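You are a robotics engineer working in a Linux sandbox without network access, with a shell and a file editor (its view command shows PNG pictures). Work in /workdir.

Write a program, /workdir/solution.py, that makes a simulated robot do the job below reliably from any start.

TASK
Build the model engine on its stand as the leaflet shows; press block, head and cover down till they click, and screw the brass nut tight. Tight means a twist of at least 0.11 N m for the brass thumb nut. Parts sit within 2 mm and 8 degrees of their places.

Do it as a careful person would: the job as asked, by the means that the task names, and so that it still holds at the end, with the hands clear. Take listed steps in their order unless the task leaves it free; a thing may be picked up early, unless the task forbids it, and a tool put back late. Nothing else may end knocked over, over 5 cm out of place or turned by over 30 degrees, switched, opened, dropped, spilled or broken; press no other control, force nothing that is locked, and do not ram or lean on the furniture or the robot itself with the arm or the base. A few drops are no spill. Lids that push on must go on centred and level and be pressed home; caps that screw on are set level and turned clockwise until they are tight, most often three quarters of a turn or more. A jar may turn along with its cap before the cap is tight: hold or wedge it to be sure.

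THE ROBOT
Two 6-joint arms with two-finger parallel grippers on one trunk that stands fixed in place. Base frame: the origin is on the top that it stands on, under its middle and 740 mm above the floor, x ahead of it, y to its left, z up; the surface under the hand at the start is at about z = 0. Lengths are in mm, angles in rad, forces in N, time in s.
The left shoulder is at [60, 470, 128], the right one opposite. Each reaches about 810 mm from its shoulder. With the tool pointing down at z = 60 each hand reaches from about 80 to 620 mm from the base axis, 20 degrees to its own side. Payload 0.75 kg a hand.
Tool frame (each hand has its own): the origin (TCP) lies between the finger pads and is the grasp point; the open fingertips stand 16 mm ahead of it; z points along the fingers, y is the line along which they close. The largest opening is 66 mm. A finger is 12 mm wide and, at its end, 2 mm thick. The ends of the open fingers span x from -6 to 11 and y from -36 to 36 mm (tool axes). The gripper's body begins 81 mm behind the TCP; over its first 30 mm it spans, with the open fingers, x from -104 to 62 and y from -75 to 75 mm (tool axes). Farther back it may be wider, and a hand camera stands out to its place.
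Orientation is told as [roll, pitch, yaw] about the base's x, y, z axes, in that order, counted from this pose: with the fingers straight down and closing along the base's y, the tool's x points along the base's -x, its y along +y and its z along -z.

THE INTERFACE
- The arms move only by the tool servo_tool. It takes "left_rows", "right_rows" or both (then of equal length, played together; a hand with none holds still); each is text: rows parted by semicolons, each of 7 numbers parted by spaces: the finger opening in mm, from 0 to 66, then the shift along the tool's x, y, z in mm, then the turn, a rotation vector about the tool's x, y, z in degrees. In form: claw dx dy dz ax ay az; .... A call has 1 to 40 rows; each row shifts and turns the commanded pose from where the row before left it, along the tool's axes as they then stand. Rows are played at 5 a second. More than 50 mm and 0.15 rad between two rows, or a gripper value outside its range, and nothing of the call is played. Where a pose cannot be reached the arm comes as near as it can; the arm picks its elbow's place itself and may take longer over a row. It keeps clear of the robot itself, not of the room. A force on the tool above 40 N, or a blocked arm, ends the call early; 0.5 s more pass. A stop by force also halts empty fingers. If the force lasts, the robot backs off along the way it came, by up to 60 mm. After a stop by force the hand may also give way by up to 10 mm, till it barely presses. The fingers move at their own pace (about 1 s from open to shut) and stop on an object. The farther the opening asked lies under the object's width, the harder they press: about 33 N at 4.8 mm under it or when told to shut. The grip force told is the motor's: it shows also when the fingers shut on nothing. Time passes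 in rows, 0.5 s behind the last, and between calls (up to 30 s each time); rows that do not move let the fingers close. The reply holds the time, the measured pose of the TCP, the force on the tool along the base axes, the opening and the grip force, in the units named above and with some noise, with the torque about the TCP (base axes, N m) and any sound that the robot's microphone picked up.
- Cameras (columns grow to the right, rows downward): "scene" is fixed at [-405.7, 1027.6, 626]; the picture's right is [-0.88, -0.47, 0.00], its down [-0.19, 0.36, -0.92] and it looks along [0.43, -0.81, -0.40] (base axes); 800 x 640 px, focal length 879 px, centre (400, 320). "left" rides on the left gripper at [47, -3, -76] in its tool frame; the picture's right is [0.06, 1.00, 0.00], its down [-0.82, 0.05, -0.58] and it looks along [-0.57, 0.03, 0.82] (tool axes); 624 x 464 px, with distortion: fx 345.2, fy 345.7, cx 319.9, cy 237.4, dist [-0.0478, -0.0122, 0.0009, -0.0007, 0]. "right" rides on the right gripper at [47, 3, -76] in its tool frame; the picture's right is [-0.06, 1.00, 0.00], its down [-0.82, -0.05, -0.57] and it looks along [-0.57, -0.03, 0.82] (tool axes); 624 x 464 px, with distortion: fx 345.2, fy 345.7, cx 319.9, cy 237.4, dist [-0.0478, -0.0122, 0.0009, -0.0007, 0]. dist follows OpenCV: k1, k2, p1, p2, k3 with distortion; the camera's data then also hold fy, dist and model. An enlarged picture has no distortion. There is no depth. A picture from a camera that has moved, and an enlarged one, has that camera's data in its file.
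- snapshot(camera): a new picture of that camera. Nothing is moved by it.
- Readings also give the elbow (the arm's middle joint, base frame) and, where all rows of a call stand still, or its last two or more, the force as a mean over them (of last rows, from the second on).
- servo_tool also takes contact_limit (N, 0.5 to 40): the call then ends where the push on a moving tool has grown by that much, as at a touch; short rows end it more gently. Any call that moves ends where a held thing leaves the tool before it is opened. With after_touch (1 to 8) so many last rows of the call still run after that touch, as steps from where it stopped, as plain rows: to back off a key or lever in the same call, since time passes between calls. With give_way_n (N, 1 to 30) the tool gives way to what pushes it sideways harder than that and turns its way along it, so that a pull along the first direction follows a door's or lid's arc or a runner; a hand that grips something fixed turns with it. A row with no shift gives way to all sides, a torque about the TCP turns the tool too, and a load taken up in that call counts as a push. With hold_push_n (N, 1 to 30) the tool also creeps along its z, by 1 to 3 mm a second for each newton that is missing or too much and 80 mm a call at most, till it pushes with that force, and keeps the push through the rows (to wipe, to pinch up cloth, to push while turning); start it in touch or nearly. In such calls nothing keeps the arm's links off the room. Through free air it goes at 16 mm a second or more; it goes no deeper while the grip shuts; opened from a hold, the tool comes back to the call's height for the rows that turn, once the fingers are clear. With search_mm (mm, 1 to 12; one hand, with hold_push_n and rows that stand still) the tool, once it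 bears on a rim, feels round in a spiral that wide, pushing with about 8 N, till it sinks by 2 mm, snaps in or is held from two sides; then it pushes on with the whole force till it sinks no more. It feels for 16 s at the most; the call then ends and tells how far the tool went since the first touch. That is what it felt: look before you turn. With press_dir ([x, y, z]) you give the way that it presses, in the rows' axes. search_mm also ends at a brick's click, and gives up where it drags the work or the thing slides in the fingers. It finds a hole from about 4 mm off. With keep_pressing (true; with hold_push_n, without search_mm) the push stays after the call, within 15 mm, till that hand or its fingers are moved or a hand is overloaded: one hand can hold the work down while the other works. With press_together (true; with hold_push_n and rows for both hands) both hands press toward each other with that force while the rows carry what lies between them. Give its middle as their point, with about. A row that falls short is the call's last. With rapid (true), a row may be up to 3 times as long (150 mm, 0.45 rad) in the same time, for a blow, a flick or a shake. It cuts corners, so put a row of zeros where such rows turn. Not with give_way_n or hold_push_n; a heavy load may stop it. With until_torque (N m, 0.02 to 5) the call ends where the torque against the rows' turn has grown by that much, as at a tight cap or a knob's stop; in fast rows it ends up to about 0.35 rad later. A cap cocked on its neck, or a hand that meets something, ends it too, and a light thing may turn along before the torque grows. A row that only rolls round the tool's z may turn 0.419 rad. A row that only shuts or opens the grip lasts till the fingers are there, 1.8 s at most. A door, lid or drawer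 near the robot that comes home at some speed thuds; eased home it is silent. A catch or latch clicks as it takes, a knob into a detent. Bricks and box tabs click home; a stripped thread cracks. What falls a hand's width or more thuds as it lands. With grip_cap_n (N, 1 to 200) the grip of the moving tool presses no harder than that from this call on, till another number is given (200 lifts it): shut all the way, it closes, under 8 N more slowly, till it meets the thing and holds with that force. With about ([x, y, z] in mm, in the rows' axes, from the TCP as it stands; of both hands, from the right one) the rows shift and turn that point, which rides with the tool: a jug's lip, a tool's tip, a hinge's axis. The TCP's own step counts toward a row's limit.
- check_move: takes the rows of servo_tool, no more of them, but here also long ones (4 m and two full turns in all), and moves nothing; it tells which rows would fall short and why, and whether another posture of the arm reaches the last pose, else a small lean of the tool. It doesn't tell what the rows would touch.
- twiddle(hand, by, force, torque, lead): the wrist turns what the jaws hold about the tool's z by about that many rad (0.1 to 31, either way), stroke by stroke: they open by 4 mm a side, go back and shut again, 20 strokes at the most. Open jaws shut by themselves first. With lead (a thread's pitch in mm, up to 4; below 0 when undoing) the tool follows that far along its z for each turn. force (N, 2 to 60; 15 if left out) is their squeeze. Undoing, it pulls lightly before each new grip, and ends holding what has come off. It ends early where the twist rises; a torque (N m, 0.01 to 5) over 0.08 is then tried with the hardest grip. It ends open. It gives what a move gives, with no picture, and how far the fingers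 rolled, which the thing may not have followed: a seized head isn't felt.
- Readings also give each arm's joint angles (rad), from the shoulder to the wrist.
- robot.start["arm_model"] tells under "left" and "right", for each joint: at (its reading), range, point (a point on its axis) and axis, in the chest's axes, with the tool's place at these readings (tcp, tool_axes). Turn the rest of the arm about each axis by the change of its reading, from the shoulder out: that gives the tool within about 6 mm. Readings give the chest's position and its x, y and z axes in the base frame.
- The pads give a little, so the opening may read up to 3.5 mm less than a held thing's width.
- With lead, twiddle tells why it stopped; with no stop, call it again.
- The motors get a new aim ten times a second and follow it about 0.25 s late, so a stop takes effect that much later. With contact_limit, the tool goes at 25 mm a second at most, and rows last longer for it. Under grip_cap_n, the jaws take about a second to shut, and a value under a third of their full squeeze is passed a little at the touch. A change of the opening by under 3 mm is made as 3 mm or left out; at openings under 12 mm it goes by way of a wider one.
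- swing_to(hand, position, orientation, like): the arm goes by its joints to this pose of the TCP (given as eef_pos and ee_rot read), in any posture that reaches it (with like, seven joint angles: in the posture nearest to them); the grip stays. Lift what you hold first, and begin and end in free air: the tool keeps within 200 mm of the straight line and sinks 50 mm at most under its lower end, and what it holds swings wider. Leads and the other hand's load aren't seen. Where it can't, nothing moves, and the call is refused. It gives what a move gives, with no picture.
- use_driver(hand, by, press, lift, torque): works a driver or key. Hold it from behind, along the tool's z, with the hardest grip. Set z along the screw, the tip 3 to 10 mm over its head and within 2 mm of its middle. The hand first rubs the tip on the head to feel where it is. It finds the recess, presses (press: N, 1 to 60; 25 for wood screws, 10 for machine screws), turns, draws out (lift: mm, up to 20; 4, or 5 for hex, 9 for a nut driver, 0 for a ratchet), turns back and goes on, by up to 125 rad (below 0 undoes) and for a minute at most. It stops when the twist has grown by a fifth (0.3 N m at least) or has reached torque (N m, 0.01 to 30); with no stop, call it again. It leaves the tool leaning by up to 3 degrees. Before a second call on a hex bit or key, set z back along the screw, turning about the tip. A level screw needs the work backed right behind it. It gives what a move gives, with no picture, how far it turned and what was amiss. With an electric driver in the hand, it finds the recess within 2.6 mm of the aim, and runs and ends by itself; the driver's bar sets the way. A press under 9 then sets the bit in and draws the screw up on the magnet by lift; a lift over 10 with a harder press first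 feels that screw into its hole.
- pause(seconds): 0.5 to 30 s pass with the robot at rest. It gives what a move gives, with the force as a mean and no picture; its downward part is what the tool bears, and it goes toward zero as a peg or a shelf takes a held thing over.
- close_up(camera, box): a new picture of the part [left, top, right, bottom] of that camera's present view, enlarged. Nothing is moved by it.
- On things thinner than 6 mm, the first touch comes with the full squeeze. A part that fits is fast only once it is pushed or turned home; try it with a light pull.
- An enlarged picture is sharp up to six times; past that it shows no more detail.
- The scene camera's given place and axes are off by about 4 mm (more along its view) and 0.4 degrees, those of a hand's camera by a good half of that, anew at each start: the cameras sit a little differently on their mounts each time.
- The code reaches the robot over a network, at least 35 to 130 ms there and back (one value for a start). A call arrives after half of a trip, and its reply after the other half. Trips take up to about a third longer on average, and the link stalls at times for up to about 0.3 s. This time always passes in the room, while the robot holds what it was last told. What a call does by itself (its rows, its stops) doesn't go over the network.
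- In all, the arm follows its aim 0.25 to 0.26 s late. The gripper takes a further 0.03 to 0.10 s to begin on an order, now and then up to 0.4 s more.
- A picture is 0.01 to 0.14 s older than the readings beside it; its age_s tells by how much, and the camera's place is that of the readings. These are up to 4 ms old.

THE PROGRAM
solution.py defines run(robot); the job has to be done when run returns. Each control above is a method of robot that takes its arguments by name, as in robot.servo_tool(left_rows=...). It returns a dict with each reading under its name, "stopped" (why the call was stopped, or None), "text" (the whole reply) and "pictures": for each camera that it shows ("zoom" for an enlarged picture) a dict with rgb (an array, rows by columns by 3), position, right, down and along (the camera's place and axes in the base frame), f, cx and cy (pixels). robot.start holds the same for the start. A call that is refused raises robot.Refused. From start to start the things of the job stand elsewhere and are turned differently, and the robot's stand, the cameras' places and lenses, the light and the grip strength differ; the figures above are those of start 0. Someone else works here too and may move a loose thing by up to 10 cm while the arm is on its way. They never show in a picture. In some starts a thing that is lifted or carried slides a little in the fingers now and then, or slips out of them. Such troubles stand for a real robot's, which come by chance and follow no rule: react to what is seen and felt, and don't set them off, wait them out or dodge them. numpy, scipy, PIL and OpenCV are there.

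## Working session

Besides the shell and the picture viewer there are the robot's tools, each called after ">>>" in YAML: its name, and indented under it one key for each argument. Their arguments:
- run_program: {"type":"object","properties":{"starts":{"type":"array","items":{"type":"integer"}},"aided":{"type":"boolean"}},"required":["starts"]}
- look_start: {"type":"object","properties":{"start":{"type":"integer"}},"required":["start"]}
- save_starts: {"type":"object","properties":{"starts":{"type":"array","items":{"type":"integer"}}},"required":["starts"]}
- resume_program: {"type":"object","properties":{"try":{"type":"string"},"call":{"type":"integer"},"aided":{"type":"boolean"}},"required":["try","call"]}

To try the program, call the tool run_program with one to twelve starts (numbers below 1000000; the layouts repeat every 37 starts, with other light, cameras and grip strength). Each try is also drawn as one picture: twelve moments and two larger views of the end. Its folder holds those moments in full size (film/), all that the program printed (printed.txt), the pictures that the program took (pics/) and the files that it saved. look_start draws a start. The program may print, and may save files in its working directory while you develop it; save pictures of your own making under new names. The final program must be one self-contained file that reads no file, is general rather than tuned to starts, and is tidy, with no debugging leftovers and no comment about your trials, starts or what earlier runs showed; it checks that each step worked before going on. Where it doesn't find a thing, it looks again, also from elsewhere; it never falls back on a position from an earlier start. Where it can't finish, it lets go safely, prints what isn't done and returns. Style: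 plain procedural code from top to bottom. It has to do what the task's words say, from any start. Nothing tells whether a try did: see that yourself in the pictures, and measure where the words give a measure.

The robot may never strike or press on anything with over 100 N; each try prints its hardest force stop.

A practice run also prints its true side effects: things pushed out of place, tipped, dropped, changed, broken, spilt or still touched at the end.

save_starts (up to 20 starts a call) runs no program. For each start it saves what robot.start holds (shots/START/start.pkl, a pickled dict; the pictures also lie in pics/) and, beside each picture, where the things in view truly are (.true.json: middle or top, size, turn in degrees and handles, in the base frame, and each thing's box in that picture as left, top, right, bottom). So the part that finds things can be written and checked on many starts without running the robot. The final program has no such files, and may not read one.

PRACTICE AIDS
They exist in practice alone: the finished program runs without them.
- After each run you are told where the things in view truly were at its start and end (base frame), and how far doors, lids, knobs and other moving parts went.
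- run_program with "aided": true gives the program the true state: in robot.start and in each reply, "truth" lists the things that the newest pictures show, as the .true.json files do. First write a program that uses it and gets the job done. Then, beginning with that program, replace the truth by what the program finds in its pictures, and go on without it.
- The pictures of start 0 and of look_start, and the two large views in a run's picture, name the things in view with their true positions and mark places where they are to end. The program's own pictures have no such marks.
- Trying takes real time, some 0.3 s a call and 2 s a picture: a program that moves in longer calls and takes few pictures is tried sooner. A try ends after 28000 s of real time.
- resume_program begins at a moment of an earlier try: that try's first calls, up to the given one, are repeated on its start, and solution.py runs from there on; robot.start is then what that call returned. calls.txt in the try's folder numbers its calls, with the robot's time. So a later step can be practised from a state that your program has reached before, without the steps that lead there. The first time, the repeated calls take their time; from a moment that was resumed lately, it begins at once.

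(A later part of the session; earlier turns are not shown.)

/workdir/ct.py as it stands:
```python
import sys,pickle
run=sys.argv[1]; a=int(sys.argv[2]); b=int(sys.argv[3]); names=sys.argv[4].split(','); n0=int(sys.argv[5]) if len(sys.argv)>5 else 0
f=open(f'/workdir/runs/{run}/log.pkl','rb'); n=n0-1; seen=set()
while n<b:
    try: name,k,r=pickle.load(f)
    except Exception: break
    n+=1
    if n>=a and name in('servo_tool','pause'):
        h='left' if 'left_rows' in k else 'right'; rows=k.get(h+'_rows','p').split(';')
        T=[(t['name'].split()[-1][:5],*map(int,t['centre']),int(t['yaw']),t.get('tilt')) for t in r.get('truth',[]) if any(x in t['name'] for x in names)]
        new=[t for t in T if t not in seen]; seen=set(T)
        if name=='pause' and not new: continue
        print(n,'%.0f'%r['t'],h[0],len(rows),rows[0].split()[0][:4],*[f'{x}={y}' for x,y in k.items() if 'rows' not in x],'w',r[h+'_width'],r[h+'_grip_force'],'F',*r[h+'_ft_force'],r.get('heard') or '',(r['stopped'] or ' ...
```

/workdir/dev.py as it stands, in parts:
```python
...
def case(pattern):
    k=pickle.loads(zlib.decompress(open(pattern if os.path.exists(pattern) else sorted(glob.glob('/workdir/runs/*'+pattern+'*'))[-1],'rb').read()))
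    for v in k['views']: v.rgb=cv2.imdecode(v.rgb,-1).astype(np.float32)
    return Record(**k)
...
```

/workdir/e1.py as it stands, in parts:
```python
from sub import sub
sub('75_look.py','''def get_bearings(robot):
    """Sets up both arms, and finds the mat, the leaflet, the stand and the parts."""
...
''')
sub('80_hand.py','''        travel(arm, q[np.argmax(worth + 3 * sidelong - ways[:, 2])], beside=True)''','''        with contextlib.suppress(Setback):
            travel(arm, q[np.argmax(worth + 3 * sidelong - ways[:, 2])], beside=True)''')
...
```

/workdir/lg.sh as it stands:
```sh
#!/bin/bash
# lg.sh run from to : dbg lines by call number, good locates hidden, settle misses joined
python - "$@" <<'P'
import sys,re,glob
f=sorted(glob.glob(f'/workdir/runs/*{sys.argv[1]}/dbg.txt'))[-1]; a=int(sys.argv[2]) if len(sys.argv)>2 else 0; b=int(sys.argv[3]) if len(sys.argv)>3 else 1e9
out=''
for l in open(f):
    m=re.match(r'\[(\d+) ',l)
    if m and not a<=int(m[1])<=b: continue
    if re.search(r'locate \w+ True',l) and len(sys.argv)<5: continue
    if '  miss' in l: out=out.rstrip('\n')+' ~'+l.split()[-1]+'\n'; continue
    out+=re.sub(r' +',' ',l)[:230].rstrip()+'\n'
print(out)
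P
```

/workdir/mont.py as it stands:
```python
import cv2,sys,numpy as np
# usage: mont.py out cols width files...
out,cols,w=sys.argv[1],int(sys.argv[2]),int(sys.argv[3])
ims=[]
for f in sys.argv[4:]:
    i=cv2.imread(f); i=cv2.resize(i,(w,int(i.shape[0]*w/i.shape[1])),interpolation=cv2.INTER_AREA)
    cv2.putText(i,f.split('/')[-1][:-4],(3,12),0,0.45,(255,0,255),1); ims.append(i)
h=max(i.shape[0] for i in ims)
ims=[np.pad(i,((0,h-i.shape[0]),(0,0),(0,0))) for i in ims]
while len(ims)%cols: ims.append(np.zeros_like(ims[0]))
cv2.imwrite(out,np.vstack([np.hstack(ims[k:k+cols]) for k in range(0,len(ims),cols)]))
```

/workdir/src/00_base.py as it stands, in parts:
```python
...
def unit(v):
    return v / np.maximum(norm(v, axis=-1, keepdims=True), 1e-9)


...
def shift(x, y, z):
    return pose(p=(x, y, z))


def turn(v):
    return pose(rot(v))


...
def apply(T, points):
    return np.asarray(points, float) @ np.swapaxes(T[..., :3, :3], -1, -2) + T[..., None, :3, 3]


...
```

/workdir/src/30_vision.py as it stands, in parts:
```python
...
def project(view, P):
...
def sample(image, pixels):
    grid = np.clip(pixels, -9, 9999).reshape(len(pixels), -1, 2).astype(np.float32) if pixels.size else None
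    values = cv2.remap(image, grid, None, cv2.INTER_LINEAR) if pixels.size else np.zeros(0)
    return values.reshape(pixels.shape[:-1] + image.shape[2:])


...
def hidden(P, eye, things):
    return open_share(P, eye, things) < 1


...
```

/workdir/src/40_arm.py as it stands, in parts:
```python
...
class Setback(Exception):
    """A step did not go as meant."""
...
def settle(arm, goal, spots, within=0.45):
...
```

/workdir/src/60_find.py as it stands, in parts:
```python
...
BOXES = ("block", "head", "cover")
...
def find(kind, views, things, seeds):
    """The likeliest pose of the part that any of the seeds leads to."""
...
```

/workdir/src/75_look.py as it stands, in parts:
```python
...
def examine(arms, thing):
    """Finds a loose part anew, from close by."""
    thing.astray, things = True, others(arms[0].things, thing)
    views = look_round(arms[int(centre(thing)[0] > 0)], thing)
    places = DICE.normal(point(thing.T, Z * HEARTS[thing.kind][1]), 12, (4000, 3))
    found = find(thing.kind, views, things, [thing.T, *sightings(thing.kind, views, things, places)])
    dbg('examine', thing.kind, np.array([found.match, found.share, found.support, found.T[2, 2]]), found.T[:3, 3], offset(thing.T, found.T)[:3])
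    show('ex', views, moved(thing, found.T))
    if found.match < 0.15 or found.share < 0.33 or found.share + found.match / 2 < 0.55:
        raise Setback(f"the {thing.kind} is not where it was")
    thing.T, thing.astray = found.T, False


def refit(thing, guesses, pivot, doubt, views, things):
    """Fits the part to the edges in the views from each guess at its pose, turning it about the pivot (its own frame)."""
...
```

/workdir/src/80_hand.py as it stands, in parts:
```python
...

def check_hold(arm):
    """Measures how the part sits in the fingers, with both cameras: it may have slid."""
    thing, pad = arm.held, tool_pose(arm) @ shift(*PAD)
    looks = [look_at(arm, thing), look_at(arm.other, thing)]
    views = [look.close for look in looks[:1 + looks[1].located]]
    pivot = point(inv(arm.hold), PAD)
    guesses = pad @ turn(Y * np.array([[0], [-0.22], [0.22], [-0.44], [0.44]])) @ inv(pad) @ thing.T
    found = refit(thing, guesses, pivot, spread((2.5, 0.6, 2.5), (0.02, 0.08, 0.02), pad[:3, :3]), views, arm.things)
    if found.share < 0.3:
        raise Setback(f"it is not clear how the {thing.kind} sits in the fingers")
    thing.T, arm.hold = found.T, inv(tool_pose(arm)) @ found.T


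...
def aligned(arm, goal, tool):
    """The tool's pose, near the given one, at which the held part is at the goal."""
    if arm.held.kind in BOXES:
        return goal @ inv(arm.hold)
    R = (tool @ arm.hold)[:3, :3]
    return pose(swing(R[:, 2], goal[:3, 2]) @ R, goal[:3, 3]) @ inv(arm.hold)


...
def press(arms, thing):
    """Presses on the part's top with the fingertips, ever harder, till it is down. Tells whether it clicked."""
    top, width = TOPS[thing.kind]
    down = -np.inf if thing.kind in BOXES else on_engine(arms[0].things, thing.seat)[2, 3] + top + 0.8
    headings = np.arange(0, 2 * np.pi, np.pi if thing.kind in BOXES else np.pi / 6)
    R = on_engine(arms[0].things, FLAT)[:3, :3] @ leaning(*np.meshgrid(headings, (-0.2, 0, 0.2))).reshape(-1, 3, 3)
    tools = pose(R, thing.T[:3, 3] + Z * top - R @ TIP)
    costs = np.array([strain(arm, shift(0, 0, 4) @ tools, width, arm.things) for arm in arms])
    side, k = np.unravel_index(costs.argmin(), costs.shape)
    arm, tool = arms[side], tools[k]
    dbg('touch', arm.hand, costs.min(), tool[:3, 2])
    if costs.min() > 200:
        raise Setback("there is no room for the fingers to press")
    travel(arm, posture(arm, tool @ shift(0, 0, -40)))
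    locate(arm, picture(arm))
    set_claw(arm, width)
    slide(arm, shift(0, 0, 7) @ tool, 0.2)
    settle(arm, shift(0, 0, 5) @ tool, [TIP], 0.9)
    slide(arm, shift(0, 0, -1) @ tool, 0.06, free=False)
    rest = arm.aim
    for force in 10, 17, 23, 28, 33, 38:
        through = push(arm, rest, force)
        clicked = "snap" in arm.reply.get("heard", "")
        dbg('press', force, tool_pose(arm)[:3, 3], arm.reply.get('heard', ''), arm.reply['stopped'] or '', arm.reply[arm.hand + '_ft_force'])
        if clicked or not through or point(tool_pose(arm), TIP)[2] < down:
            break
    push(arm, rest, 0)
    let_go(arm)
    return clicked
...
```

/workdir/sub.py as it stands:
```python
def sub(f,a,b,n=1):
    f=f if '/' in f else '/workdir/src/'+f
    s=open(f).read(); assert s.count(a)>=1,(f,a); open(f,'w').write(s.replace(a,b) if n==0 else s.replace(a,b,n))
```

```bash
cd /workdir; python ct.py 046_start9 540 660 cam | cut -c1-190 | awk 'NF>13' | head -50; python ct.py 046_start9 694 696 cover | cut -c1-220; ./lg.sh 046_start1 405 445 | cut -c1-120; python ct.py 046_start1 424 433 piston | cut -c1-190;  python ct.py 046_start15 294 308 piston | cut -c1-190
```

```text
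542 762 r 2 0.00 w 9.6 29.0 F 2.1 17.6 4.4   ('camsh', 133, -4, 181, -90, 1) ('camsh', 162, -3, 167, -90, 0) ('cover', 320, -135, 24, -90, 0)
543 763 r 2 0.00 w 9.6 28.6 F 0.7 2.9 -2.7   ('camsh', 133, -5, 181, -90, 1)
544 764 r 2 0.00 w 9.6 28.8 F -0.6 -2.0 -4.7   ('camsh', 134, -5, 181, -90, 1)
545 765 r 2 0.00 w 9.6 29.1 F 0.8 5.1 -0.7   ('camsh', 135, -4, 181, -90, 1)
546 766 r 4 0.00 w 9.6 29.2 F 1.5 14.6 4.3   ('camsh', 134, -3, 178, -90, 2)
547 768 r 6 0.00 w 9.6 29.4 F 2.0 13.4 3.3   ('camsh', 134, -3, 172, -90, 1)
548 770 r 5 0.00 w 9.6 29.0 F 3.0 16.9 6.0   ('camsh', 134, -3, 167, -90, 1)
549 771 r 2 15.1 w 14.6 0.0 F 0.7 1.8 0.7   ('camsh', 134, -3, 167, -90, 0)
567 802 r 16 66.0 w 65.2 0.1 F 7.0 7.9 -0.7   ('cover', 304, -76, 24, -89, 0)
570 804 r 6 66.0 w 65.2 0.0 F 8.2 4.2 0.0   ('cover', 298, -55, 24, -89, 0)
589 825 r 2 0.00 grip_cap_n=200 w 53.2 28.9 F -3.6 -6.8 0.3   ('cover', 297, -54, 24, -89, 0)
591 828 r 8 0.00 w 53.2 29.3 F 1.7 1.0 -7.5   ('cover', 297, -54, 68, -89, 0)
592 836 r 33 0.00 w 53.2 28.8 F -1.5 -8.1 -2.3   ('cover', 147, 5, 219, 90, 0)
593 840 l 17 66.0 w 66.0 0.0 F -0.7 -1.0 4.1   ('cover', 147, 6, 219, 90, 0)
598 843 r 6 0.00 w 53.2 28.6 F 3.8 19.8 4.7   ('cover', 151, 7, 196, 90, 2)
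603 845 r 2 0.00 w 53.2 28.6 F 3.2 16.6 5.1   ('cover', 149, 6, 195, 90, 2)
604 846 r 2 0.00 w 53.2 29.4 F 2.8 19.2 5.4   ('cover', 149, 6, 190, 90, 2)
605 848 r 4 0.00 w 53.2 28.8 F 2.9 19.7 4.6   ('cover', 149, 6, 185, 90, 2)
606 849 r 5 0.00 w 53.2 28.5 F 1.9 15.8 10.4   ('camsh', 134, -3, 168, -90, 3)
607 850 r 3 0.00 w 53.2 28.8 F -3.3 -15.1 -6.3   ('camsh', 134, -3, 167, -90, 0) ('cover', 148, 4, 193, 90, 2)
612 853 r 3 0.00 w 53.2 28.5 F 0.9 3.8 3.5   ('cover', 151, 6, 190, 90, 3)
613 854 r 2 0.00 w 53.2 29.3 F -1.1 -11.7 -5.8   ('cover', 150, 5, 189, 90, 3)
614 855 r 2 0.00 w 53.2 28.8 F -0.2 0.1 2.1   ('cover', 149, 7, 189, 90, 3)
615 856 r 2 0.00 w 53.2 28.6 F -1.0 -8.3 -3.8   ('cover', 149, 6, 189, 90, 3)
618 859 r 6 0.00 w 53.2 28.7 F 2.4 17.5 6.2   ('cover', 149, 6, 186, 90, 3)
619 861 r 5 0.00 w 53.2 28.9 F 1.5 11.5 7.7   ('camsh', 134, -3, 168, -90, 3) ('cover', 149, 6, 185, 90, 3)
620 862 r 3 0.00 w 53.2 29.2 F -2.1 -15.5 -6.6   ('camsh', 134, -3, 167, -90, 0) ('cover', 150, 5, 192, 90, 3)
625 864 r 4 0.00 w 53.2 28.9 F 3.6 18.5 4.3   ('cover', 149, 6, 190, 90, 2)
626 866 r 2 0.00 w 53.2 28.9 F 1.3 5.9 -3.3   ('cover', 150, 5, 190, 90, 2)
627 866 r 2 0.00 w 53.2 28.9 F -0.1 -0.7 -4.4   ('cover', 150, 5, 192, 90, 2)
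628 868 r 2 0.00 w 53.2 28.9 F 0.8 7.0 0.4   ('cover', 151, 6, 191, 90, 2)
629 868 r 2 0.00 w 53.2 28.5 F 3.9 18.3 4.4   ('cover', 151, 5, 190, 90, 2)
630 869 r 2 0.00 w 53.2 28.4 F 3.8 17.4 4.8   ('cover', 150, 5, 190, 90, 2)
631 871 r 4 0.00 w 53.2 28.5 F 3.1 17.6 8.5   ('cover', 150, 6, 188, 90, 2)
632 872 r 6 0.00 w 53.2 28.6 F 2.4 13.2 12.3   ('cover', 150, 6, 187, 90, 2)
633 874 r 3 0.00 w 53.2 28.9 F -2.1 -15.4 -6.0   ('cover', 150, 6, 194, 90, 2)
638 876 r 4 0.00 w 53.2 28.6 F 3.0 18.0 5.5   ('cover', 147, 8, 191, 90, 1)
639 877 r 2 0.00 w 53.2 29.4 F 2.2 16.9 3.0   ('cover', 148, 7, 191, 90, 1)
640 878 r 4 0.00 w 53.2 29.1 F 2.6 17.0 4.4   ('cover', 148, 7, 186, 90, 1)
641 880 r 5 0.00 w 53.2 29.2 F 1.0 11.6 6.2   ('camsh', 134, -4, 168, -90, 2) ('cover', 148, 6, 185, 90, 1)
642 881 r 3 0.00 w 53.2 29.2 F -2.3 -14.7 -6.8   ('camsh', 134, -5, 167, -90, 0) ('cover', 148, 5, 194, 90, 1)
647 883 r 2 0.00 w 53.2 28.5 F 0.0 -1.0 1.2   ('cover', 149, 5, 192, 90, 1)
648 884 r 2 0.00 w 53.2 28.9 F 0.3 4.2 5.1   ('cover', 149, 4, 190, 90, 1)
649 885 r 2 0.00 w 53.2 28.9 F -2.1 -13.3 -4.4   ('cover', 149, 4, 189, 90, 1)
651 887 r 2 0.00 w 53.2 28.5 F -0.4 -6.8 -2.4   ('cover', 148, 4, 190, 90, 1)
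652 890 r 7 0.00 w 53.2 28.1 F 3.5 15.3 4.4   ('cover', 148, 5, 185, 90, 2)
653 891 r 5 0.00 w 53.2 28.8 F 2.5 13.7 8.3   ('camsh', 134, -5, 168, -90, 2)
654 893 r 6 0.00 w 53.2 28.9 F -3.1 -15.7 -7.7   ('camsh', 134, -4, 167, -90, 0) ('cover', 148, 6, 219, 90, 2)
655 898 l 17 66.0 w 66.0 0.1 F -0.2 -1.3 4.8   ('cover', 148, 7, 219, 90, 2)
656 905 r 25 0.00 w 53.2 28.7 F 1.3 1.6 3.2   ('cover', 269, -169, 62, -145, 3)
694 954 r 2 0.00 grip_cap_n=200 w 53.2 29.0 F -1.3 -1.7 2.0   ('cover', 270, -168, 24, -145, 0)
695 956 r 8 0.00 w 0.0 22.5 F 0.3 0.4 0.6  stopped in row 7 (right hand): the held thing left the tool; ('cover', 270, -169, 24, -145, 0)
696 958 r 2 5.50 w 6.0 0.0 F -2.0 -2.0 0.0  
 ~0.35
[406 542] down 3.0 [-0.35 0.17 2.31 10.1 -1.99 9.49] -0.7
[407 544] down -2.0 [-0.22 -0.77 -1.24 4.38 -1.76 1.2 ] 1.5
[417 557] stray? boot [ 40.55 -141.31 12.92] False
[417 557] engine 0.62 603 [-0.21 0.08 1.81]
[417 557] refit piston 2 0.70 87 [ 0.02 0.53 -9.73 -21.62 5.73 1775.15]
[417 557] inspect [-0.08 -0.04 6.01] tilt 0.016
[417 557] touch right 1.518311081820083 [-0. -0. -1.] ~3.48 ~1.91 ~1.40 ~1.01
[427 577] press 10 [ 43.07 -70.23 142.42] [1.1, 4.3, 18.1]
[428 578] press 17 [ 43.24 -70.64 139.13] [2.1, 3.9, 22.5]
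[429 579] press 23 [ 43.24 -70.64 139.13] [2.2, 7.0, 31.8]
[430 580] press 28 [ 43.34 -70.54 139.13] [0.8, 5.6, 36.2]
[431 581] press 33 [ 43.14 -69.54 139.35] stopped in row 2 (right hand): the force on the tool passed its limit at 40 N 
[441 596] stray? boot [ 40.55 -141.31 12.92] False
[441 596] engine 0.54 775 [-0.19 0.12 1.4 ]
[441 596] refit piston 2 0.52 28 [-0.03 -0.24 -5.44 28.54 17.07 -0.47]
[441 596] inspect [-0.14 -0.31 0.56] tilt 0.017
[441 596] === STEP head

424 573 r 2 0.00 w 0.0 24.3 F 1.2 10.7 1.3   ('pisto', 147, -37, 116, -50, 1) ('pisto', 147, 47, 110, -167, 0) ('pisto', 147, -10, 110, -77, 0) ('pisto', 147, 18, 110, 114, 0)
425 574 r 2 0.00 w 0.0 24.2 F 3.3 12.4 2.2  
426 576 r 8 0.00 w 0.0 24.5 F 1.6 3.8 13.8  
427 577 r 3 0.00 w 0.0 24.0 F 1.1 4.3 18.1   ('pisto', 147, -37, 114, -50, 1) ('pisto', 147, 19, 110, 114, 0)
428 578 r 2 0.00 w 0.0 24.4 F 2.1 3.9 22.5   ('pisto', 147, -37, 110, -50, 0) ('pisto', 147, 18, 110, 114, 0)
429 579 r 2 0.00 w 0.0 24.3 F 2.2 7.0 31.8  
430 580 r 2 0.00 w 0.0 24.4 F 0.8 5.6 36.2  
431 581 r 2 0.00 w 0.0 0.0 F 0.6 -2.8 -1.0  stopped in row 2 (right hand): the force on the tool passed  ('pisto', 147, 19, 110, 114, 0)
432 582 r 2 0.00 w 0.0 0.0 F 0.0 -0.7 0.0  
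433 583 r 2 5.50 w 5.9 0.1 F -0.7 -3.3 -0.1  
294 424 l 32 0.00 w 21.5 32.9 F 1.3 9.9 -2.9   ('pisto', 81, 299, 21, -162, 90) ('pisto', 148, 19, 110, -162, 0) ('pisto', 153, -16, 167, 58, 3) ('pisto', 148, 47, 110, 64, 0)
295 426 r 9 66.0 w 65.9 0.1 F -3.3 -5.7 -5.0  
300 429 l 6 0.00 w 21.5 33.5 F -1.7 -4.6 13.2   ('pisto', 155, -17, 156, 58, 4)
305 432 l 6 0.00 w 21.5 33.5 F -2.1 -1.9 17.6   ('pisto', 148, 18, 110, -162, 0)
306 433 l 6 0.00 w 21.5 33.2 F -0.8 -6.5 22.1   ('pisto', 154, -17, 156, 57, 4)
307 438 r 9 66.0 w 65.9 0.0 F -6.8 -2.0 -7.1  
308 443 l 24 0.00 w 21.5 32.6 F 2.0 -0.2 3.6   ('pisto', 148, 19, 110, -162, 0) ('pisto', 242, 165, 50, 138, 91)
```

```bash
cd /workdir; cat src/60_find.py; python mont.py v/a.png 3 600 runs/046_start9/s0575* runs/046_start9/s0578* runs/046_start9/s0597* runs/046_start9/s0602_1*
```

```text
# ---------------------------------------------------------------------------------------------------------------------
# Finding parts
# ---------------------------------------------------------------------------------------------------------------------

# How much a pixel's colour (columns, PLAIN to DARK) speaks for a paint (rows, PLAIN to STEEL).
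LIKES = np.array([[0, 0, 0, 0, 0, 0, 0, 0, 0, 0, 0]] * 4 + [
    [0, -4, -4, -4, 4, -4, -4, -4, -1, -2, 2],
    [0, -4, -4, 1, -4, 4, 2, -4, -4, 0, 1],
    [0, -4, -3, 2, -4, 2, 4, -4, 0, 0, 0],
    [0, -4, -3, -1, -4, -4, -4, 4, 3, -2, -2],
    [0, -3, -2, 0, -4, -4, 0, 3, 4, 0, 0],
    [0, -4, -3, -1, -4, -4, -2, -2, -1, 4, 2],
    [0, -3, -4, 0, -4, -4, -4, -4, -2, 2, 4],
    [0, -3, -3, -1, -2, -2, -2, -2, -1, 4, 3]]) / 4

# For each part: its main paint, and the middle of its main body.
HEARTS = dict(block=(BLUE, 33), cover=(RED, 14), head=(GREY, 12), crank=(DARK, 0), cleaner=(GREY, 0), cam=(BRASS, 72),
              piston=(GREY, 12), nut=(BRASS, 2), boot=(YELLOW, 5))
# The colours of the things that are plain enough for other parts to be made out against them.
BACKDROPS = dict(mat=[], plinth=[BROWN, RED, ORANGE], block=[BLUE], cover=[BROWN, RED, ORANGE])
BEARINGS = unit(DICE.normal(size=(400, 3)))


def showing(form):
    """For each bearing: the area that each skin point shows, and whether its halo point lies beside the outline."""
    if not hasattr(form, "shows"):
        P, normals, areas = form.skin[:500, :3], form.skin[:500, 3:6], form.skin[:500, 6]
        form.halo = P + normals * (3 + form.radius / 12)
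        form.shows = np.maximum(BEARINGS @ normals.T, 0) * areas * [
            pierce(form.solids, P + 0.3 * normals, P + 500 * way, -0.2).min(0) == 1 for way in BEARINGS]
        form.beside = np.array([pierce(form.solids, form.halo - 500 * way, form.halo + 500 * way, 2).min(0) == 1
                                for way in BEARINGS])
    return form


def paints_at(view, P):
    """The colours seen at these points; PLAIN where they are out of sight."""
    x, y = np.moveaxis(np.rint(project(view, P)).astype(int), -1, 0)
    height, width = view.paints.shape
    index = (y * width + x) * ((x >= 0) & (x < width) & (y >= 0) & (y < height))
    return view.paints.ravel()[index] * (index > 0) * ((P - view.T[:3, 3]) @ view.T[:3, 2] < view.depth.ravel()[index])


def without(view, things):
    """The view with the things' depth noted. Backdrops count as bare mat in it, and the other things are blanked."""
    height, width = view.paints.shape
    eye, rays = view.T[:3, 3], 1500 * sight(view, np.mgrid[1:width:3, 1:height:3].T)
    view = moved(view, view.T)
    for thing in [*things, *view.screens]:
        if thing.kind != "room":
            share = open_share(eye + rays, eye, [thing], 0 if thing.kind == "mat" else 2)
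            depth = np.where(share < 1, share * (rays @ view.T[:3, 2]), 1500).reshape(-1, (width + 1) // 3)
            depth = cv2.resize(np.float32(depth), (width, height), interpolation=cv2.INTER_NEAREST)
            view.depth = np.minimum(view.depth, depth + 2)
            own = np.isin(view.paints, BACKDROPS.get(thing.kind, range(BROWN, STEEL))) & (depth < 1500)
            view.paints = np.where(own, GREEN if thing.kind in BACKDROPS else PLAIN, view.paints)
    return view


def likeness(kind, poses, views, count=500):
    """How well each pose accounts for the colours in the views, 1 at best; and how much of the part shows at all."""
    form = showing(SHAPES[kind])
    P, halo = apply(poses, form.skin[:count, :3]), apply(poses, form.halo[:count])
    normals, paints = form.skin[:count, 3:6], form.skin[:count, 7].astype(int)
    liked, shown = np.zeros((2, len(poses)))
    for view in views:
        way = unit(view.T[:3, 3] - poses[:, :3, 3])
        sharpness = np.minimum(1.2 * view.focal[0] / norm(view.T[:3, 3] - poses[:, :3, 3], axis=1), 1.5) ** 3
        bearing = np.einsum("ni,nij->nj", way, poses[:, :3, :3])
        nearest = np.argmax(bearing @ BEARINGS.T, 1)
        mirrors_ground = (paints == STEEL) & (2 * (bearing @ normals.T) * (poses[:, 2, :3] @ normals.T) < way[:, 2:])
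        areas = form.shows[nearest, :count] * np.where(mirrors_ground, 0.1, 1) * sharpness[:, None]
        beside = form.beside[nearest, :count]
        seen, around = np.zeros((2, *areas.shape), int)
        seen[areas > 0], around[beside] = paints_at(view, P[areas > 0]), paints_at(view, halo[beside])
        spill = np.sum(LIKES[HEARTS[kind][0], around] > 0.4, 1) / (beside.sum(1) + 1)
        liked += np.sum(areas * LIKES[paints, seen], 1) - 0.7 * spill * np.sum(areas * (seen > 0), 1)
        shown += np.sum(areas * (seen > 0), 1)
    buried = P[..., 2] + 2 < np.where((abs(P[..., 0]) < MAT[0]) & (abs(P[..., 1]) < MAT[1]), 0, TABLE)
    return liked / (shown + form.shows[:, :count].sum(1).mean()) - buried.mean(1), shown


def part_gaps(kind, poses, things, count=300):
    """For each thing and each pose, the gap between it and the part."""
    skin = apply(poses, SHAPES[kind].skin[:count, :3])
    return gaps(skin, np.zeros(skin.shape[1]), things)


BOXES = ("block", "head", "cover")


def restings(kind, places):
    """Poses, drawn at random, in which the part might rest with its heart near one of the places."""
    count = len(places)
    R = rot(DICE.normal(0, 0.1, (count, 3))) @ rot(DICE.uniform(0, 2 * np.pi, (count, 1)) * Z)
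    rolls = DICE.choice([1] if kind in ("crank", "cam") else [0, 0, 0, 0.5, 1, 1, 2, 3], (count, 1))
    return pose(R @ rot(rolls * np.pi / 2 * X), places) @ shift(0, 0, -HEARTS[kind][1])


def lookalikes(kind, T):
    """The pose, and those that might be taken for it."""
    heart = shift(0, 0, HEARTS[kind][1])
    if kind in BOXES:
        turns = [turn(Z * np.pi * j) @ turn(X * np.pi * k / 2) for j in (0, 1) for k in range(0, 4, 2 - (kind == "block"))]
    elif kind == "cam":
        turns = [turn(Z * np.pi * k / 5) for k in range(10)]
    elif kind == "cleaner":
        turns = [turn(X * np.pi * (T[2, 2] < 0))]
    else:
        turns = [np.eye(4), turn(X * np.pi)]
    poses = T @ heart @ np.array(turns) @ inv(heart)
    if kind == "crank":
        poses = np.vstack([poses @ shift(0, 0, along) for along in (0, -4.5, 4.5, -14, 14)])
    if kind in ("piston", "boot"):
        axes = np.array([Z, -Z, *[rot(Z * k * np.pi / 7) @ unit(X + k % 2 * Z) for k in range(14)]])
        poses = np.vstack([poses[:1], pose(swing(Z, axes), point(T, heart[:3, 3])) @ inv(heart)])
    return poses


def colour_fit(kind, T, views, doubt, rounds):
    heart = shift(0, 0, HEARTS[kind][1])
    return climb(lambda at: likeness(kind, at @ inv(heart), views, 160)[0], T @ heart, doubt, rounds, 54) @ inv(heart)


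def refine(kind, poses, views, things):
    """Improves the poses by their colours and the better ones by their edges, and gives the best."""
    radius = SHAPES[kind].radius
    doubt = spread(1.5 + radius / 30, min(0.3, 6 / radius))
    views = sorted(views, key=lambda view: -likeness(kind, poses, [view], 60)[1].sum() * view.focal[0]
                   / norm(view.T[:3, 3] - poses[0, :3, 3]))[:5]
    poses = np.array([*poses, *[colour_fit(kind, T, views, doubt, 4) for T in poses]])
    matches = likeness(kind, poses, views)[0]
    results = [fit_thing(kind, T, views, doubt / 2, things, 32) for T in poses[matches >= matches.max() - 0.15]]
    for found in results:
        found.match = max(likeness(kind, found.T[None], views)[0][0], 0)
        afloat = max(part_gaps(kind, found.T[None], things).min(), 0)
        found.worth = found.match * found.share / (1 + (afloat / 6) ** 2)
    return max(results, key=lambda found: found.worth * found.support)


def votes(views, places, paint):
    seen = np.array([paints_at(view, places) for view in views])
    return LIKES[paint, seen].sum(0) / (np.sum(seen > 0, 0) + 1)


def sightings(kind, views, things, places):
    """Poses near any of the places at which the colours suggest a part of this kind."""
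    paint, heart, radius = HEARTS[kind][0], Z * HEARTS[kind][1], SHAPES[kind].radius
    places = places[votes(views, places, paint) > 0.4]
    circle = rot(np.arange(12)[:, None] * np.pi / 6 * Z) @ X * (radius + 8)
    places = places[votes(views, places[:, None] + circle, paint).clip(0).mean(1) < 0.25]
    if not len(places):
        return []
    _, cell, crowd = np.unique(places[:, :2] // 20, axis=0, return_inverse=True, return_counts=True)
    odds = votes(views, places, paint) ** 3 / (crowd[cell] + 3)
    poses = restings(kind, DICE.normal(DICE.choice(places, 8000, p=odds / odds.sum()), 2 + 3 * (kind == "piston")))
    poses = poses[np.argsort(-likeness(kind, poses, views, 50)[0])[:600]]
    solid = [thing for thing in things if thing.kind != "mat"]
    scores = likeness(kind, poses, views, 200)[0] * (part_gaps(kind, poses, solid, 40).min(0) > -8)
    seeds = []
    while len(seeds) < 6 and scores.max() > 0.05:
        T = poses[scores.argmax()]
        scores[norm(point(poses, heart) - point(T, heart), axis=1) < min(radius, 25)] = 0
        seeds.append(colour_fit(kind, T, views, spread(3 if kind == "cam" else radius / 7, min(0.3, 10 / radius)), 7))
    return seeds


def find(kind, views, things, seeds):
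    """The likeliest pose of the part that any of the seeds leads to."""
    if not seeds:
        return Record(T=np.eye(4), worth=0.0, match=0.0, share=0.0)
    scores = likeness(kind, np.array(seeds), views)[0]
    best = max((refine(kind, T[None], views, things) for T in np.array(seeds)[scores >= scores.max() - 0.2]),
               key=lambda found: found.worth)
    for _ in range(3):
        before, best = best, refine(kind, lookalikes(kind, best.T), views, things)
        if best.worth < 1.15 * before.worth:
            break
    return best


def find_leaflet(leaflet, views):
    guesses = [shift(x, 0, 0) @ leaflet.T for x in range(-75, 76, 15)]
    fits = [fit_thing("leaflet", T, views, spread((7, 6, 0.3), (0.002, 0.002, 0.025))) for T in guesses]
    leaflet.T = max(fits, key=lambda found: found.support * found.share).T
```

View /workdir/v/a.png

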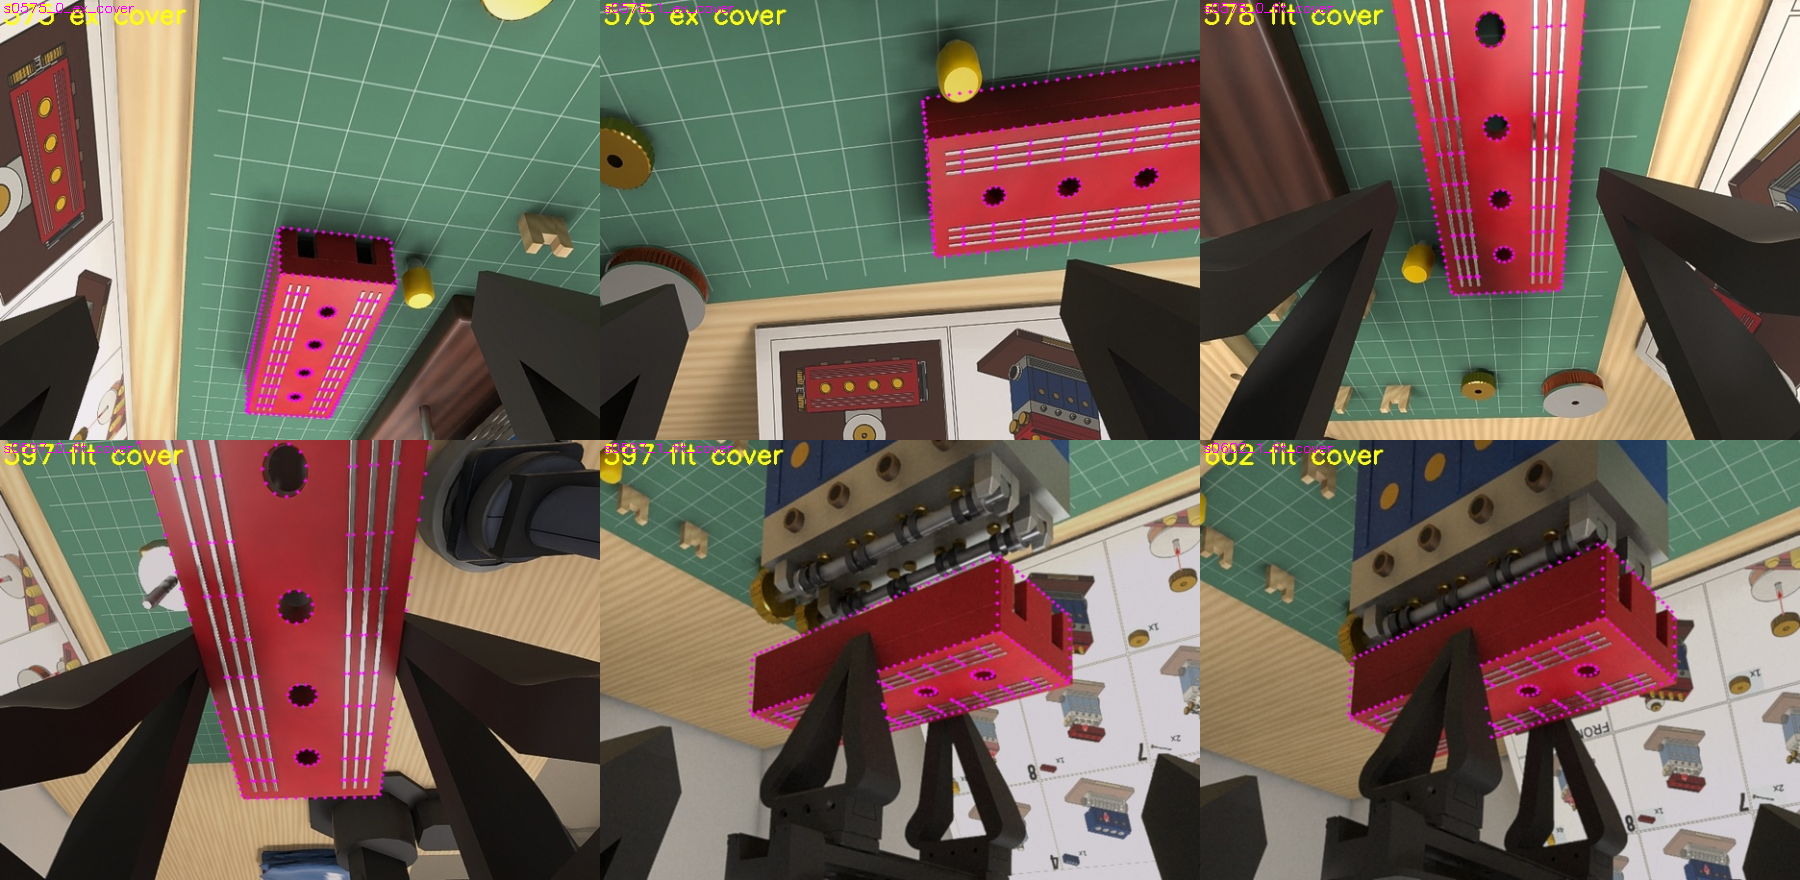

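```bash
cd /workdir; cat src/30_vision.py; grep -n "def case" -A12 dev.py; ls runs/*/c*_find_cover.pkl | wc -l
```

```text
# ---------------------------------------------------------------------------------------------------------------------
# Pictures, and fitting poses to their edges
# ---------------------------------------------------------------------------------------------------------------------

def make_view(picture):
    axes = Rotation.from_matrix(np.array([picture["right"], picture["down"], picture["along"]]).T).as_matrix()
    rgb = np.asarray(picture["rgb"], np.float32)
    return Record(T=pose(axes, picture["position"]), rgb=rgb, free=np.ones(rgb.shape[:2], np.float32),
                  mat=0 * rgb[..., 0], screens=[], focal=np.array([picture["f"], picture.get("fy", picture["f"])]),
                  centre=np.array([picture["cx"], picture["cy"]]) - 0.5, lens=np.array(picture.get("dist", np.zeros(5))))


def project(view, P):
    Q = (P - view.T[:3, 3]) @ view.T[:3, :3]
    depth = np.maximum(Q[..., 2], 1e-3)
    x, y = Q[..., 0] / depth, Q[..., 1] / depth
    if view.lens.any():
        k1, k2, p1, p2 = view.lens[:4]
        x, y = np.clip(x, -9, 9), np.clip(y, -9, 9)
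        r2 = np.minimum(x * x + y * y, 2.2)
        gain = 1 + k1 * r2 + k2 * r2 * r2 + 2 * p1 * y + 2 * p2 * x
        x, y = x * gain + p2 * r2, y * gain + p1 * r2
    return np.stack([x, y], -1) * view.focal + view.centre


def sight(view, pixels):
    """The directions in which these pixels look."""
    flat = (np.reshape(pixels, (-1, 1, 2)) - view.centre) / view.focal
    flat = cv2.undistortPoints(flat, np.eye(3), view.lens)[:, 0]
    return unit(np.c_[flat, np.ones(len(flat))]) @ view.T[:3, :3].T


def sample(image, pixels):
    grid = np.clip(pixels, -9, 9999).reshape(len(pixels), -1, 2).astype(np.float32) if pixels.size else None
    values = cv2.remap(image, grid, None, cv2.INTER_LINEAR) if pixels.size else np.zeros(0)
    return values.reshape(pixels.shape[:-1] + image.shape[2:])


def open_share(P, eye, things, grow=-0.2):
    """The share of the way from the eye to each point that the things leave open."""
    way, share = unit(eye - P), np.ones(len(P))
    for thing in things:
        form, back = SHAPES[thing.kind], inv(thing.T)
        ahead = point(thing.T, form.middle) - eye
        near = ahead @ ahead - (way @ ahead) ** 2 < (form.radius + grow) ** 2
        if near.any():
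            entries = pierce(form.solids, apply(back, [eye]), apply(back, P[near]), grow)
            share[near] = np.minimum(share[near], entries.min(0))
    return share


def hidden(P, eye, things):
    return open_share(P, eye, things) < 1


def marks_in(view, shown, others=()):
    """The marks of the shown things that this view can see: rows of point, direction and look."""
    eye, rows = view.T[:3, 3], []
    for thing in shown:
        form, T = SHAPES[thing.kind], thing.T
        marks = np.vstack([form.marks, contours(form.solids, point(inv(T), eye))])
        rows.append(np.c_[apply(T, marks[:, :3]), marks[:, 3:6] @ T[:3, :3].T, marks[:, 6]])
    marks = np.vstack(rows)
    pixels = project(view, marks[:, :3])
    marks = marks[(sample(view.free, pixels) > 0.99) & ((marks[:, 6] != LIGHT_LINE) | (sample(view.mat, pixels) > 0.9))]
    marks = marks[abs(np.sum(unit(eye - marks[:, :3]) * marks[:, 3:6], 1)) < 0.96]
    return marks[~hidden(marks[:, :3], eye, [*shown, *others, *view.screens])]


def edges_near(view, marks, pivot, doubt):
    """For each mark: its travel across itself for a motion, and the places and strengths of the edges beside it."""
    P, look = marks[:, :3], marks[:, 6:]
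    at = project(view, P)
    slopes = np.stack([project(view, P + 0.05 * axis) - at for axis in np.eye(3)], 1) / 0.05
    along = unit(np.einsum("ni,nij->nj", marks[:, 3:6], slopes))
    across = along[:, ::-1] * [1, -1]
    scale = np.maximum(1, 0.17 * view.focal[0] / norm(P - view.T[:3, 3], axis=1))[:, None]
    rate = np.einsum("nij,nj->ni", slopes, across) / scale
    J = np.c_[rate, np.cross(P - pivot, rate)]
    reach = np.clip(2.5 * np.percentile(np.sqrt(np.sum(J @ doubt * J, 1)), 80), 3, 45)
    steps = np.arange(-int(reach) - 3, int(reach) + 3.1, 0.5)
    path = at[:, None] + (across * scale)[:, None] * steps[:, None]
    sideways = along * scale * np.where(look == LIGHT_LINE, 1.8, 0.9)
    colours = sum(sample(view.rgb, path + k * sideways[:, None]) for k in range(-2, 3)) / 5
    slope = norm(gaussian_filter1d(colours, 1.4, axis=1, order=1), axis=-1) / 2.2
    bend = gaussian_filter1d(colours.mean(-1), 2.4, axis=1, order=2, truncate=6) * 4
    strength = np.where(look == EDGE, slope, np.where(look == DARK_LINE, bend / 2, -1.5 * bend * sample(view.mat, path)))
    clear = gaussian_filter1d(sample(view.free, path), 1.5, axis=1) > 0.95
    before, here, after = strength[:, 3:-5], strength[:, 4:-4], strength[:, 5:-3]
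    peaks = np.where((here > before) & (here >= after) & (here > 0.3) & clear[:, 4:-4], here, 0)
    places = steps[4:-4] + np.clip(0.25 * (after - before) / np.maximum(2 * here - before - after, 1e-6), -1, 1)
    best = np.argsort(-peaks, axis=1)[:, :3 + int(reach / 6)]
    peaks = np.take_along_axis(peaks, best, 1)
    return J, np.take_along_axis(places, best, 1), peaks ** 2 / (1 + peaks ** 2)


def best_motion(J, places, strengths, so_far, doubt, starts):
    """The motion that lays most marks on edges, with its covariance and each mark's support."""
    stiffness = np.linalg.inv(doubt)
    tries = np.random.default_rng(len(J)).normal(size=(starts, 6)) @ np.linalg.cholesky(doubt).T
    tries[0] = 0
    widest = np.clip(0.3 * np.sqrt(np.sum(J @ doubt * J, 1)).mean(), 1.2, 6) if starts > 1 else 1.2
    products = (J[:, :, None] * J[:, None]).reshape(-1, 36)
    for width in np.geomspace(widest, 0.6, 8):
        misses = places - (tries @ J.T)[..., None]
        pulls = strengths * np.exp(-0.5 * np.minimum((misses / width) ** 2, 60))
        nearest = pulls.argmax(-1)[..., None]
        support, miss = (np.take_along_axis(a, nearest, -1)[..., 0] for a in (pulls, misses))
        strain = (tries + so_far) @ stiffness
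        keep = np.argsort(np.sum(strain * (tries + so_far), 1) * 0.3 - support.sum(1))[:(len(tries) + 1) // 2]
        weights = support[keep] / (0.6 * width + 0.15) ** 2
        firmness = (weights @ products).reshape(-1, 6, 6) + stiffness
        tries = tries[keep] + np.linalg.solve(firmness, ((weights * miss[keep]) @ J - strain[keep])[..., None])[..., 0]
    return tries[0], np.linalg.inv(firmness[0]), support[keep[0]]


def fit(observe, T, doubt, sense=1, starts=96):
    """Fits a pose to edges. observe(T) lists pairs of view and marks; sense is -1 where the camera is what moves."""
    result = Record(T=T, doubt=doubt, support=0.0, share=0.0)
    for window, count in [(doubt, starts), (doubt / 6, starts // 8 + 1)] * (starts > 0) + [(doubt * 0, 1)]:
        now = result.T
        found = [edges_near(view, marks, now[:3, 3], window) for view, marks in observe(now) if len(marks)]
        if not found:
            break
        most = max(places.shape[1] for _, places, _ in found)
        J = np.vstack([sense * rates for rates, _, _ in found])
        places, strengths = (np.vstack([np.pad(f[k], ((0, 0), (0, most - f[k].shape[1]))) for f in found])
                             for k in (1, 2))
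        motion, left, support = best_motion(J, places, strengths, offset(T, now), doubt, count)
        result = Record(T=nudge(now, motion), doubt=left, support=support.sum(), share=support.mean())
    return result


def fit_thing(kind, T, views, doubt, others=(), starts=96):
    return fit(lambda at: [(view, marks_in(view, [Record(kind=kind, T=at)], others)) for view in views],
               T, doubt, starts=starts)


85:def case(pattern):
86-    k=pickle.loads(zlib.decompress(open(pattern if os.path.exists(pattern) else sorted(glob.glob('/workdir/runs/*'+pattern+'*'))[-1],'rb').read()))
87-    for v in k['views']: v.rgb=cv2.imdecode(v.rgb,-1).astype(np.float32)
88-    return Record(**k)
89-def show(*a): pass
16
```

```bash
cd /workdir; cat > /tmp/e.py <<'E'
exec(open('sub.py').read())
sub('60_find.py','''def find_leaflet(''','''def right_way_round(T, views, things):
    """The cover's pose, turned about if need be. Its notches tell: they are less red than the wall between them."""
    poses, notched = T @ turn(np.pi * Z * [[0], [1]]), np.zeros(2)
    for k, view in itertools.product((0, 1), views):
        eye, P = view.T[:3, 3], apply(poses[k], [(66, s * y, z) for y in (14, 4) for s in SIDES for z in (6, 9, 12)])
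        pixels, facing = project(view, P), unit(eye - P[0]) @ poses[k, :3, 0]
        notch, wall = (sample(view.rgb, pixels) @ (1, -1, 0)).reshape(2, -1).mean(1)
        dbg('notch', k, '%.2f %.0f %.0f' % (facing, notch, wall))
        if facing > 0.25 and wall > 5 and sample(view.free, pixels).all() and not hidden(P, eye, things).any():
            notched[k] += facing * np.clip(0.7 - notch / wall, -0.3, 0.3)
    if np.ptp(notched) < 0.03:
        raise Setback("it is not clear which way round the cover lies")
    return poses[notched.argmax()]


def find_leaflet(''')
sub('75_look.py','''    thing.T, thing.astray = found.T, False
''','''    thing.T, thing.astray = found.T, False
    if thing.kind == "cover":
        thing.T = right_way_round(thing.T, views, things)
''')
sub('80_hand.py','+ top + 0.8','+ top + 1.6')
sub('80_hand.py','''    for force in 10, 17, 23, 28, 33, 38:''','''    for force in (10, 17, 23, 28, 33, 38) if thing.kind in BOXES else (10, 17, 23, 28):''')
sub('80_hand.py','''    check_hold(arm)
    for stray in''','''    check_hold(arm)
    settle(arm, shift(0, 0, entry + 30) @ aligned(arm, goal, tool), [PAD], 3)
    for stray in''')
E
python /tmp/e.py; head -12 dev.py; cat > /tmp/t.py <<'E'
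exec(open('/workdir/dev.py').read())
L=[]
def dbg(*a):
    if float(a[2].split()[0])>.25: L.append(a[1:])
for f in sorted(glob.glob('runs/*/c*_find_cover.pkl')):
    c=case(f); T=find('cover',c.views,c.things,c.seeds).T if '0575' in f else c.seeds[0]
    L.clear()
    try: R=right_way_round(T,c.views,c.things); y=np.degrees(np.arctan2(R[1,0],R[0,0]))-90
    except Setback: y=np.nan
    print(f[5:24],'%.0f'%y,[t['yaw'] for t in c.truth if 'cover' in t['name']],L)
E
python /tmp/t.py
```

```text
import pickle,sys,json,time,re,glob,os
for f in sorted(glob.glob('/workdir/src/*.py')): exec(compile(open(f).read(),f,'exec'))
np.set_printoptions(precision=2,suppress=True,linewidth=200)
def draw(view,shown,others=(),k=1,label=None):
    im=np.clip(view.rgb,0,255).astype(np.uint8)[:,:,::-1].copy()
    if k!=1: im=cv2.resize(im,None,fx=k,fy=k,interpolation=cv2.INTER_CUBIC)
    if len(shown):
      m=marks_in(view,shown,others)
      for a,b,l in zip(project(view,m[:,:3]),project(view,m[:,:3]+m[:,3:6]),m[:,6]):
        d=unit(b-a)*1.5;a=(a+.5)*k-.5
        cv2.line(im,tuple(((a-d)*16).astype(int).tolist()),tuple(((a+d)*16).astype(int).tolist()),[(255,0,255),(255,255,0),(0,0,255)][int(l)],1,cv2.LINE_AA,4)
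    if label: cv2.putText(im,label,(3,14),0,.5,(0,0,0),3);cv2.putText(im,label,(3,14),0,.5,(255,255,255),1)
020_start10/c0510_f -90 [-90.0] [(0, '0.39 -2 36')]
020_start10/c0613_f -250 [113.0] [(1, '0.65 12 14'), (1, '0.90 44 99')]
020_start4/c0825_fi -67 [-67.0] [(1, '0.40 -3 45')]
043_start6/c0550_fi -113 [-113.0] [(0, '0.40 -2 31')]
046_start1/c0673_fi -90 [-90.0] [(0, '0.44 1 30')]
046_start12/c0575_f -90 [-90.0] [(0, '0.49 -3 32')]
046_start13/c0494_f -90 [-90.0] [(0, '0.29 7 27')]
046_start15/c0684_f -90 [-90.0] [(1, '0.51 -1 29')]
046_start17/c0591_f -90 [-90.0] [(0, '0.35 -0 35')]
046_start2/c0750_fi -90 [-90.0] [(0, '0.51 -3 44')]
046_start3/c0595_fi -90 [-90.0] [(0, '0.42 -2 30')]
046_start8/c0567_fi -90 [-90.0] [(0, '0.44 -0 23')]
046_start9/c0566_fi -90 [-90.0] [(1, '0.42 -1 32')]
046_start9/c0575_fi -89 [-89.0] [(1, '0.68 -2 50')]
046_start9/c0681_fi -145 [-145.0] [(0, '0.35 54 52')]
046_start9/c0717_fi -145 [-145.0] []
```

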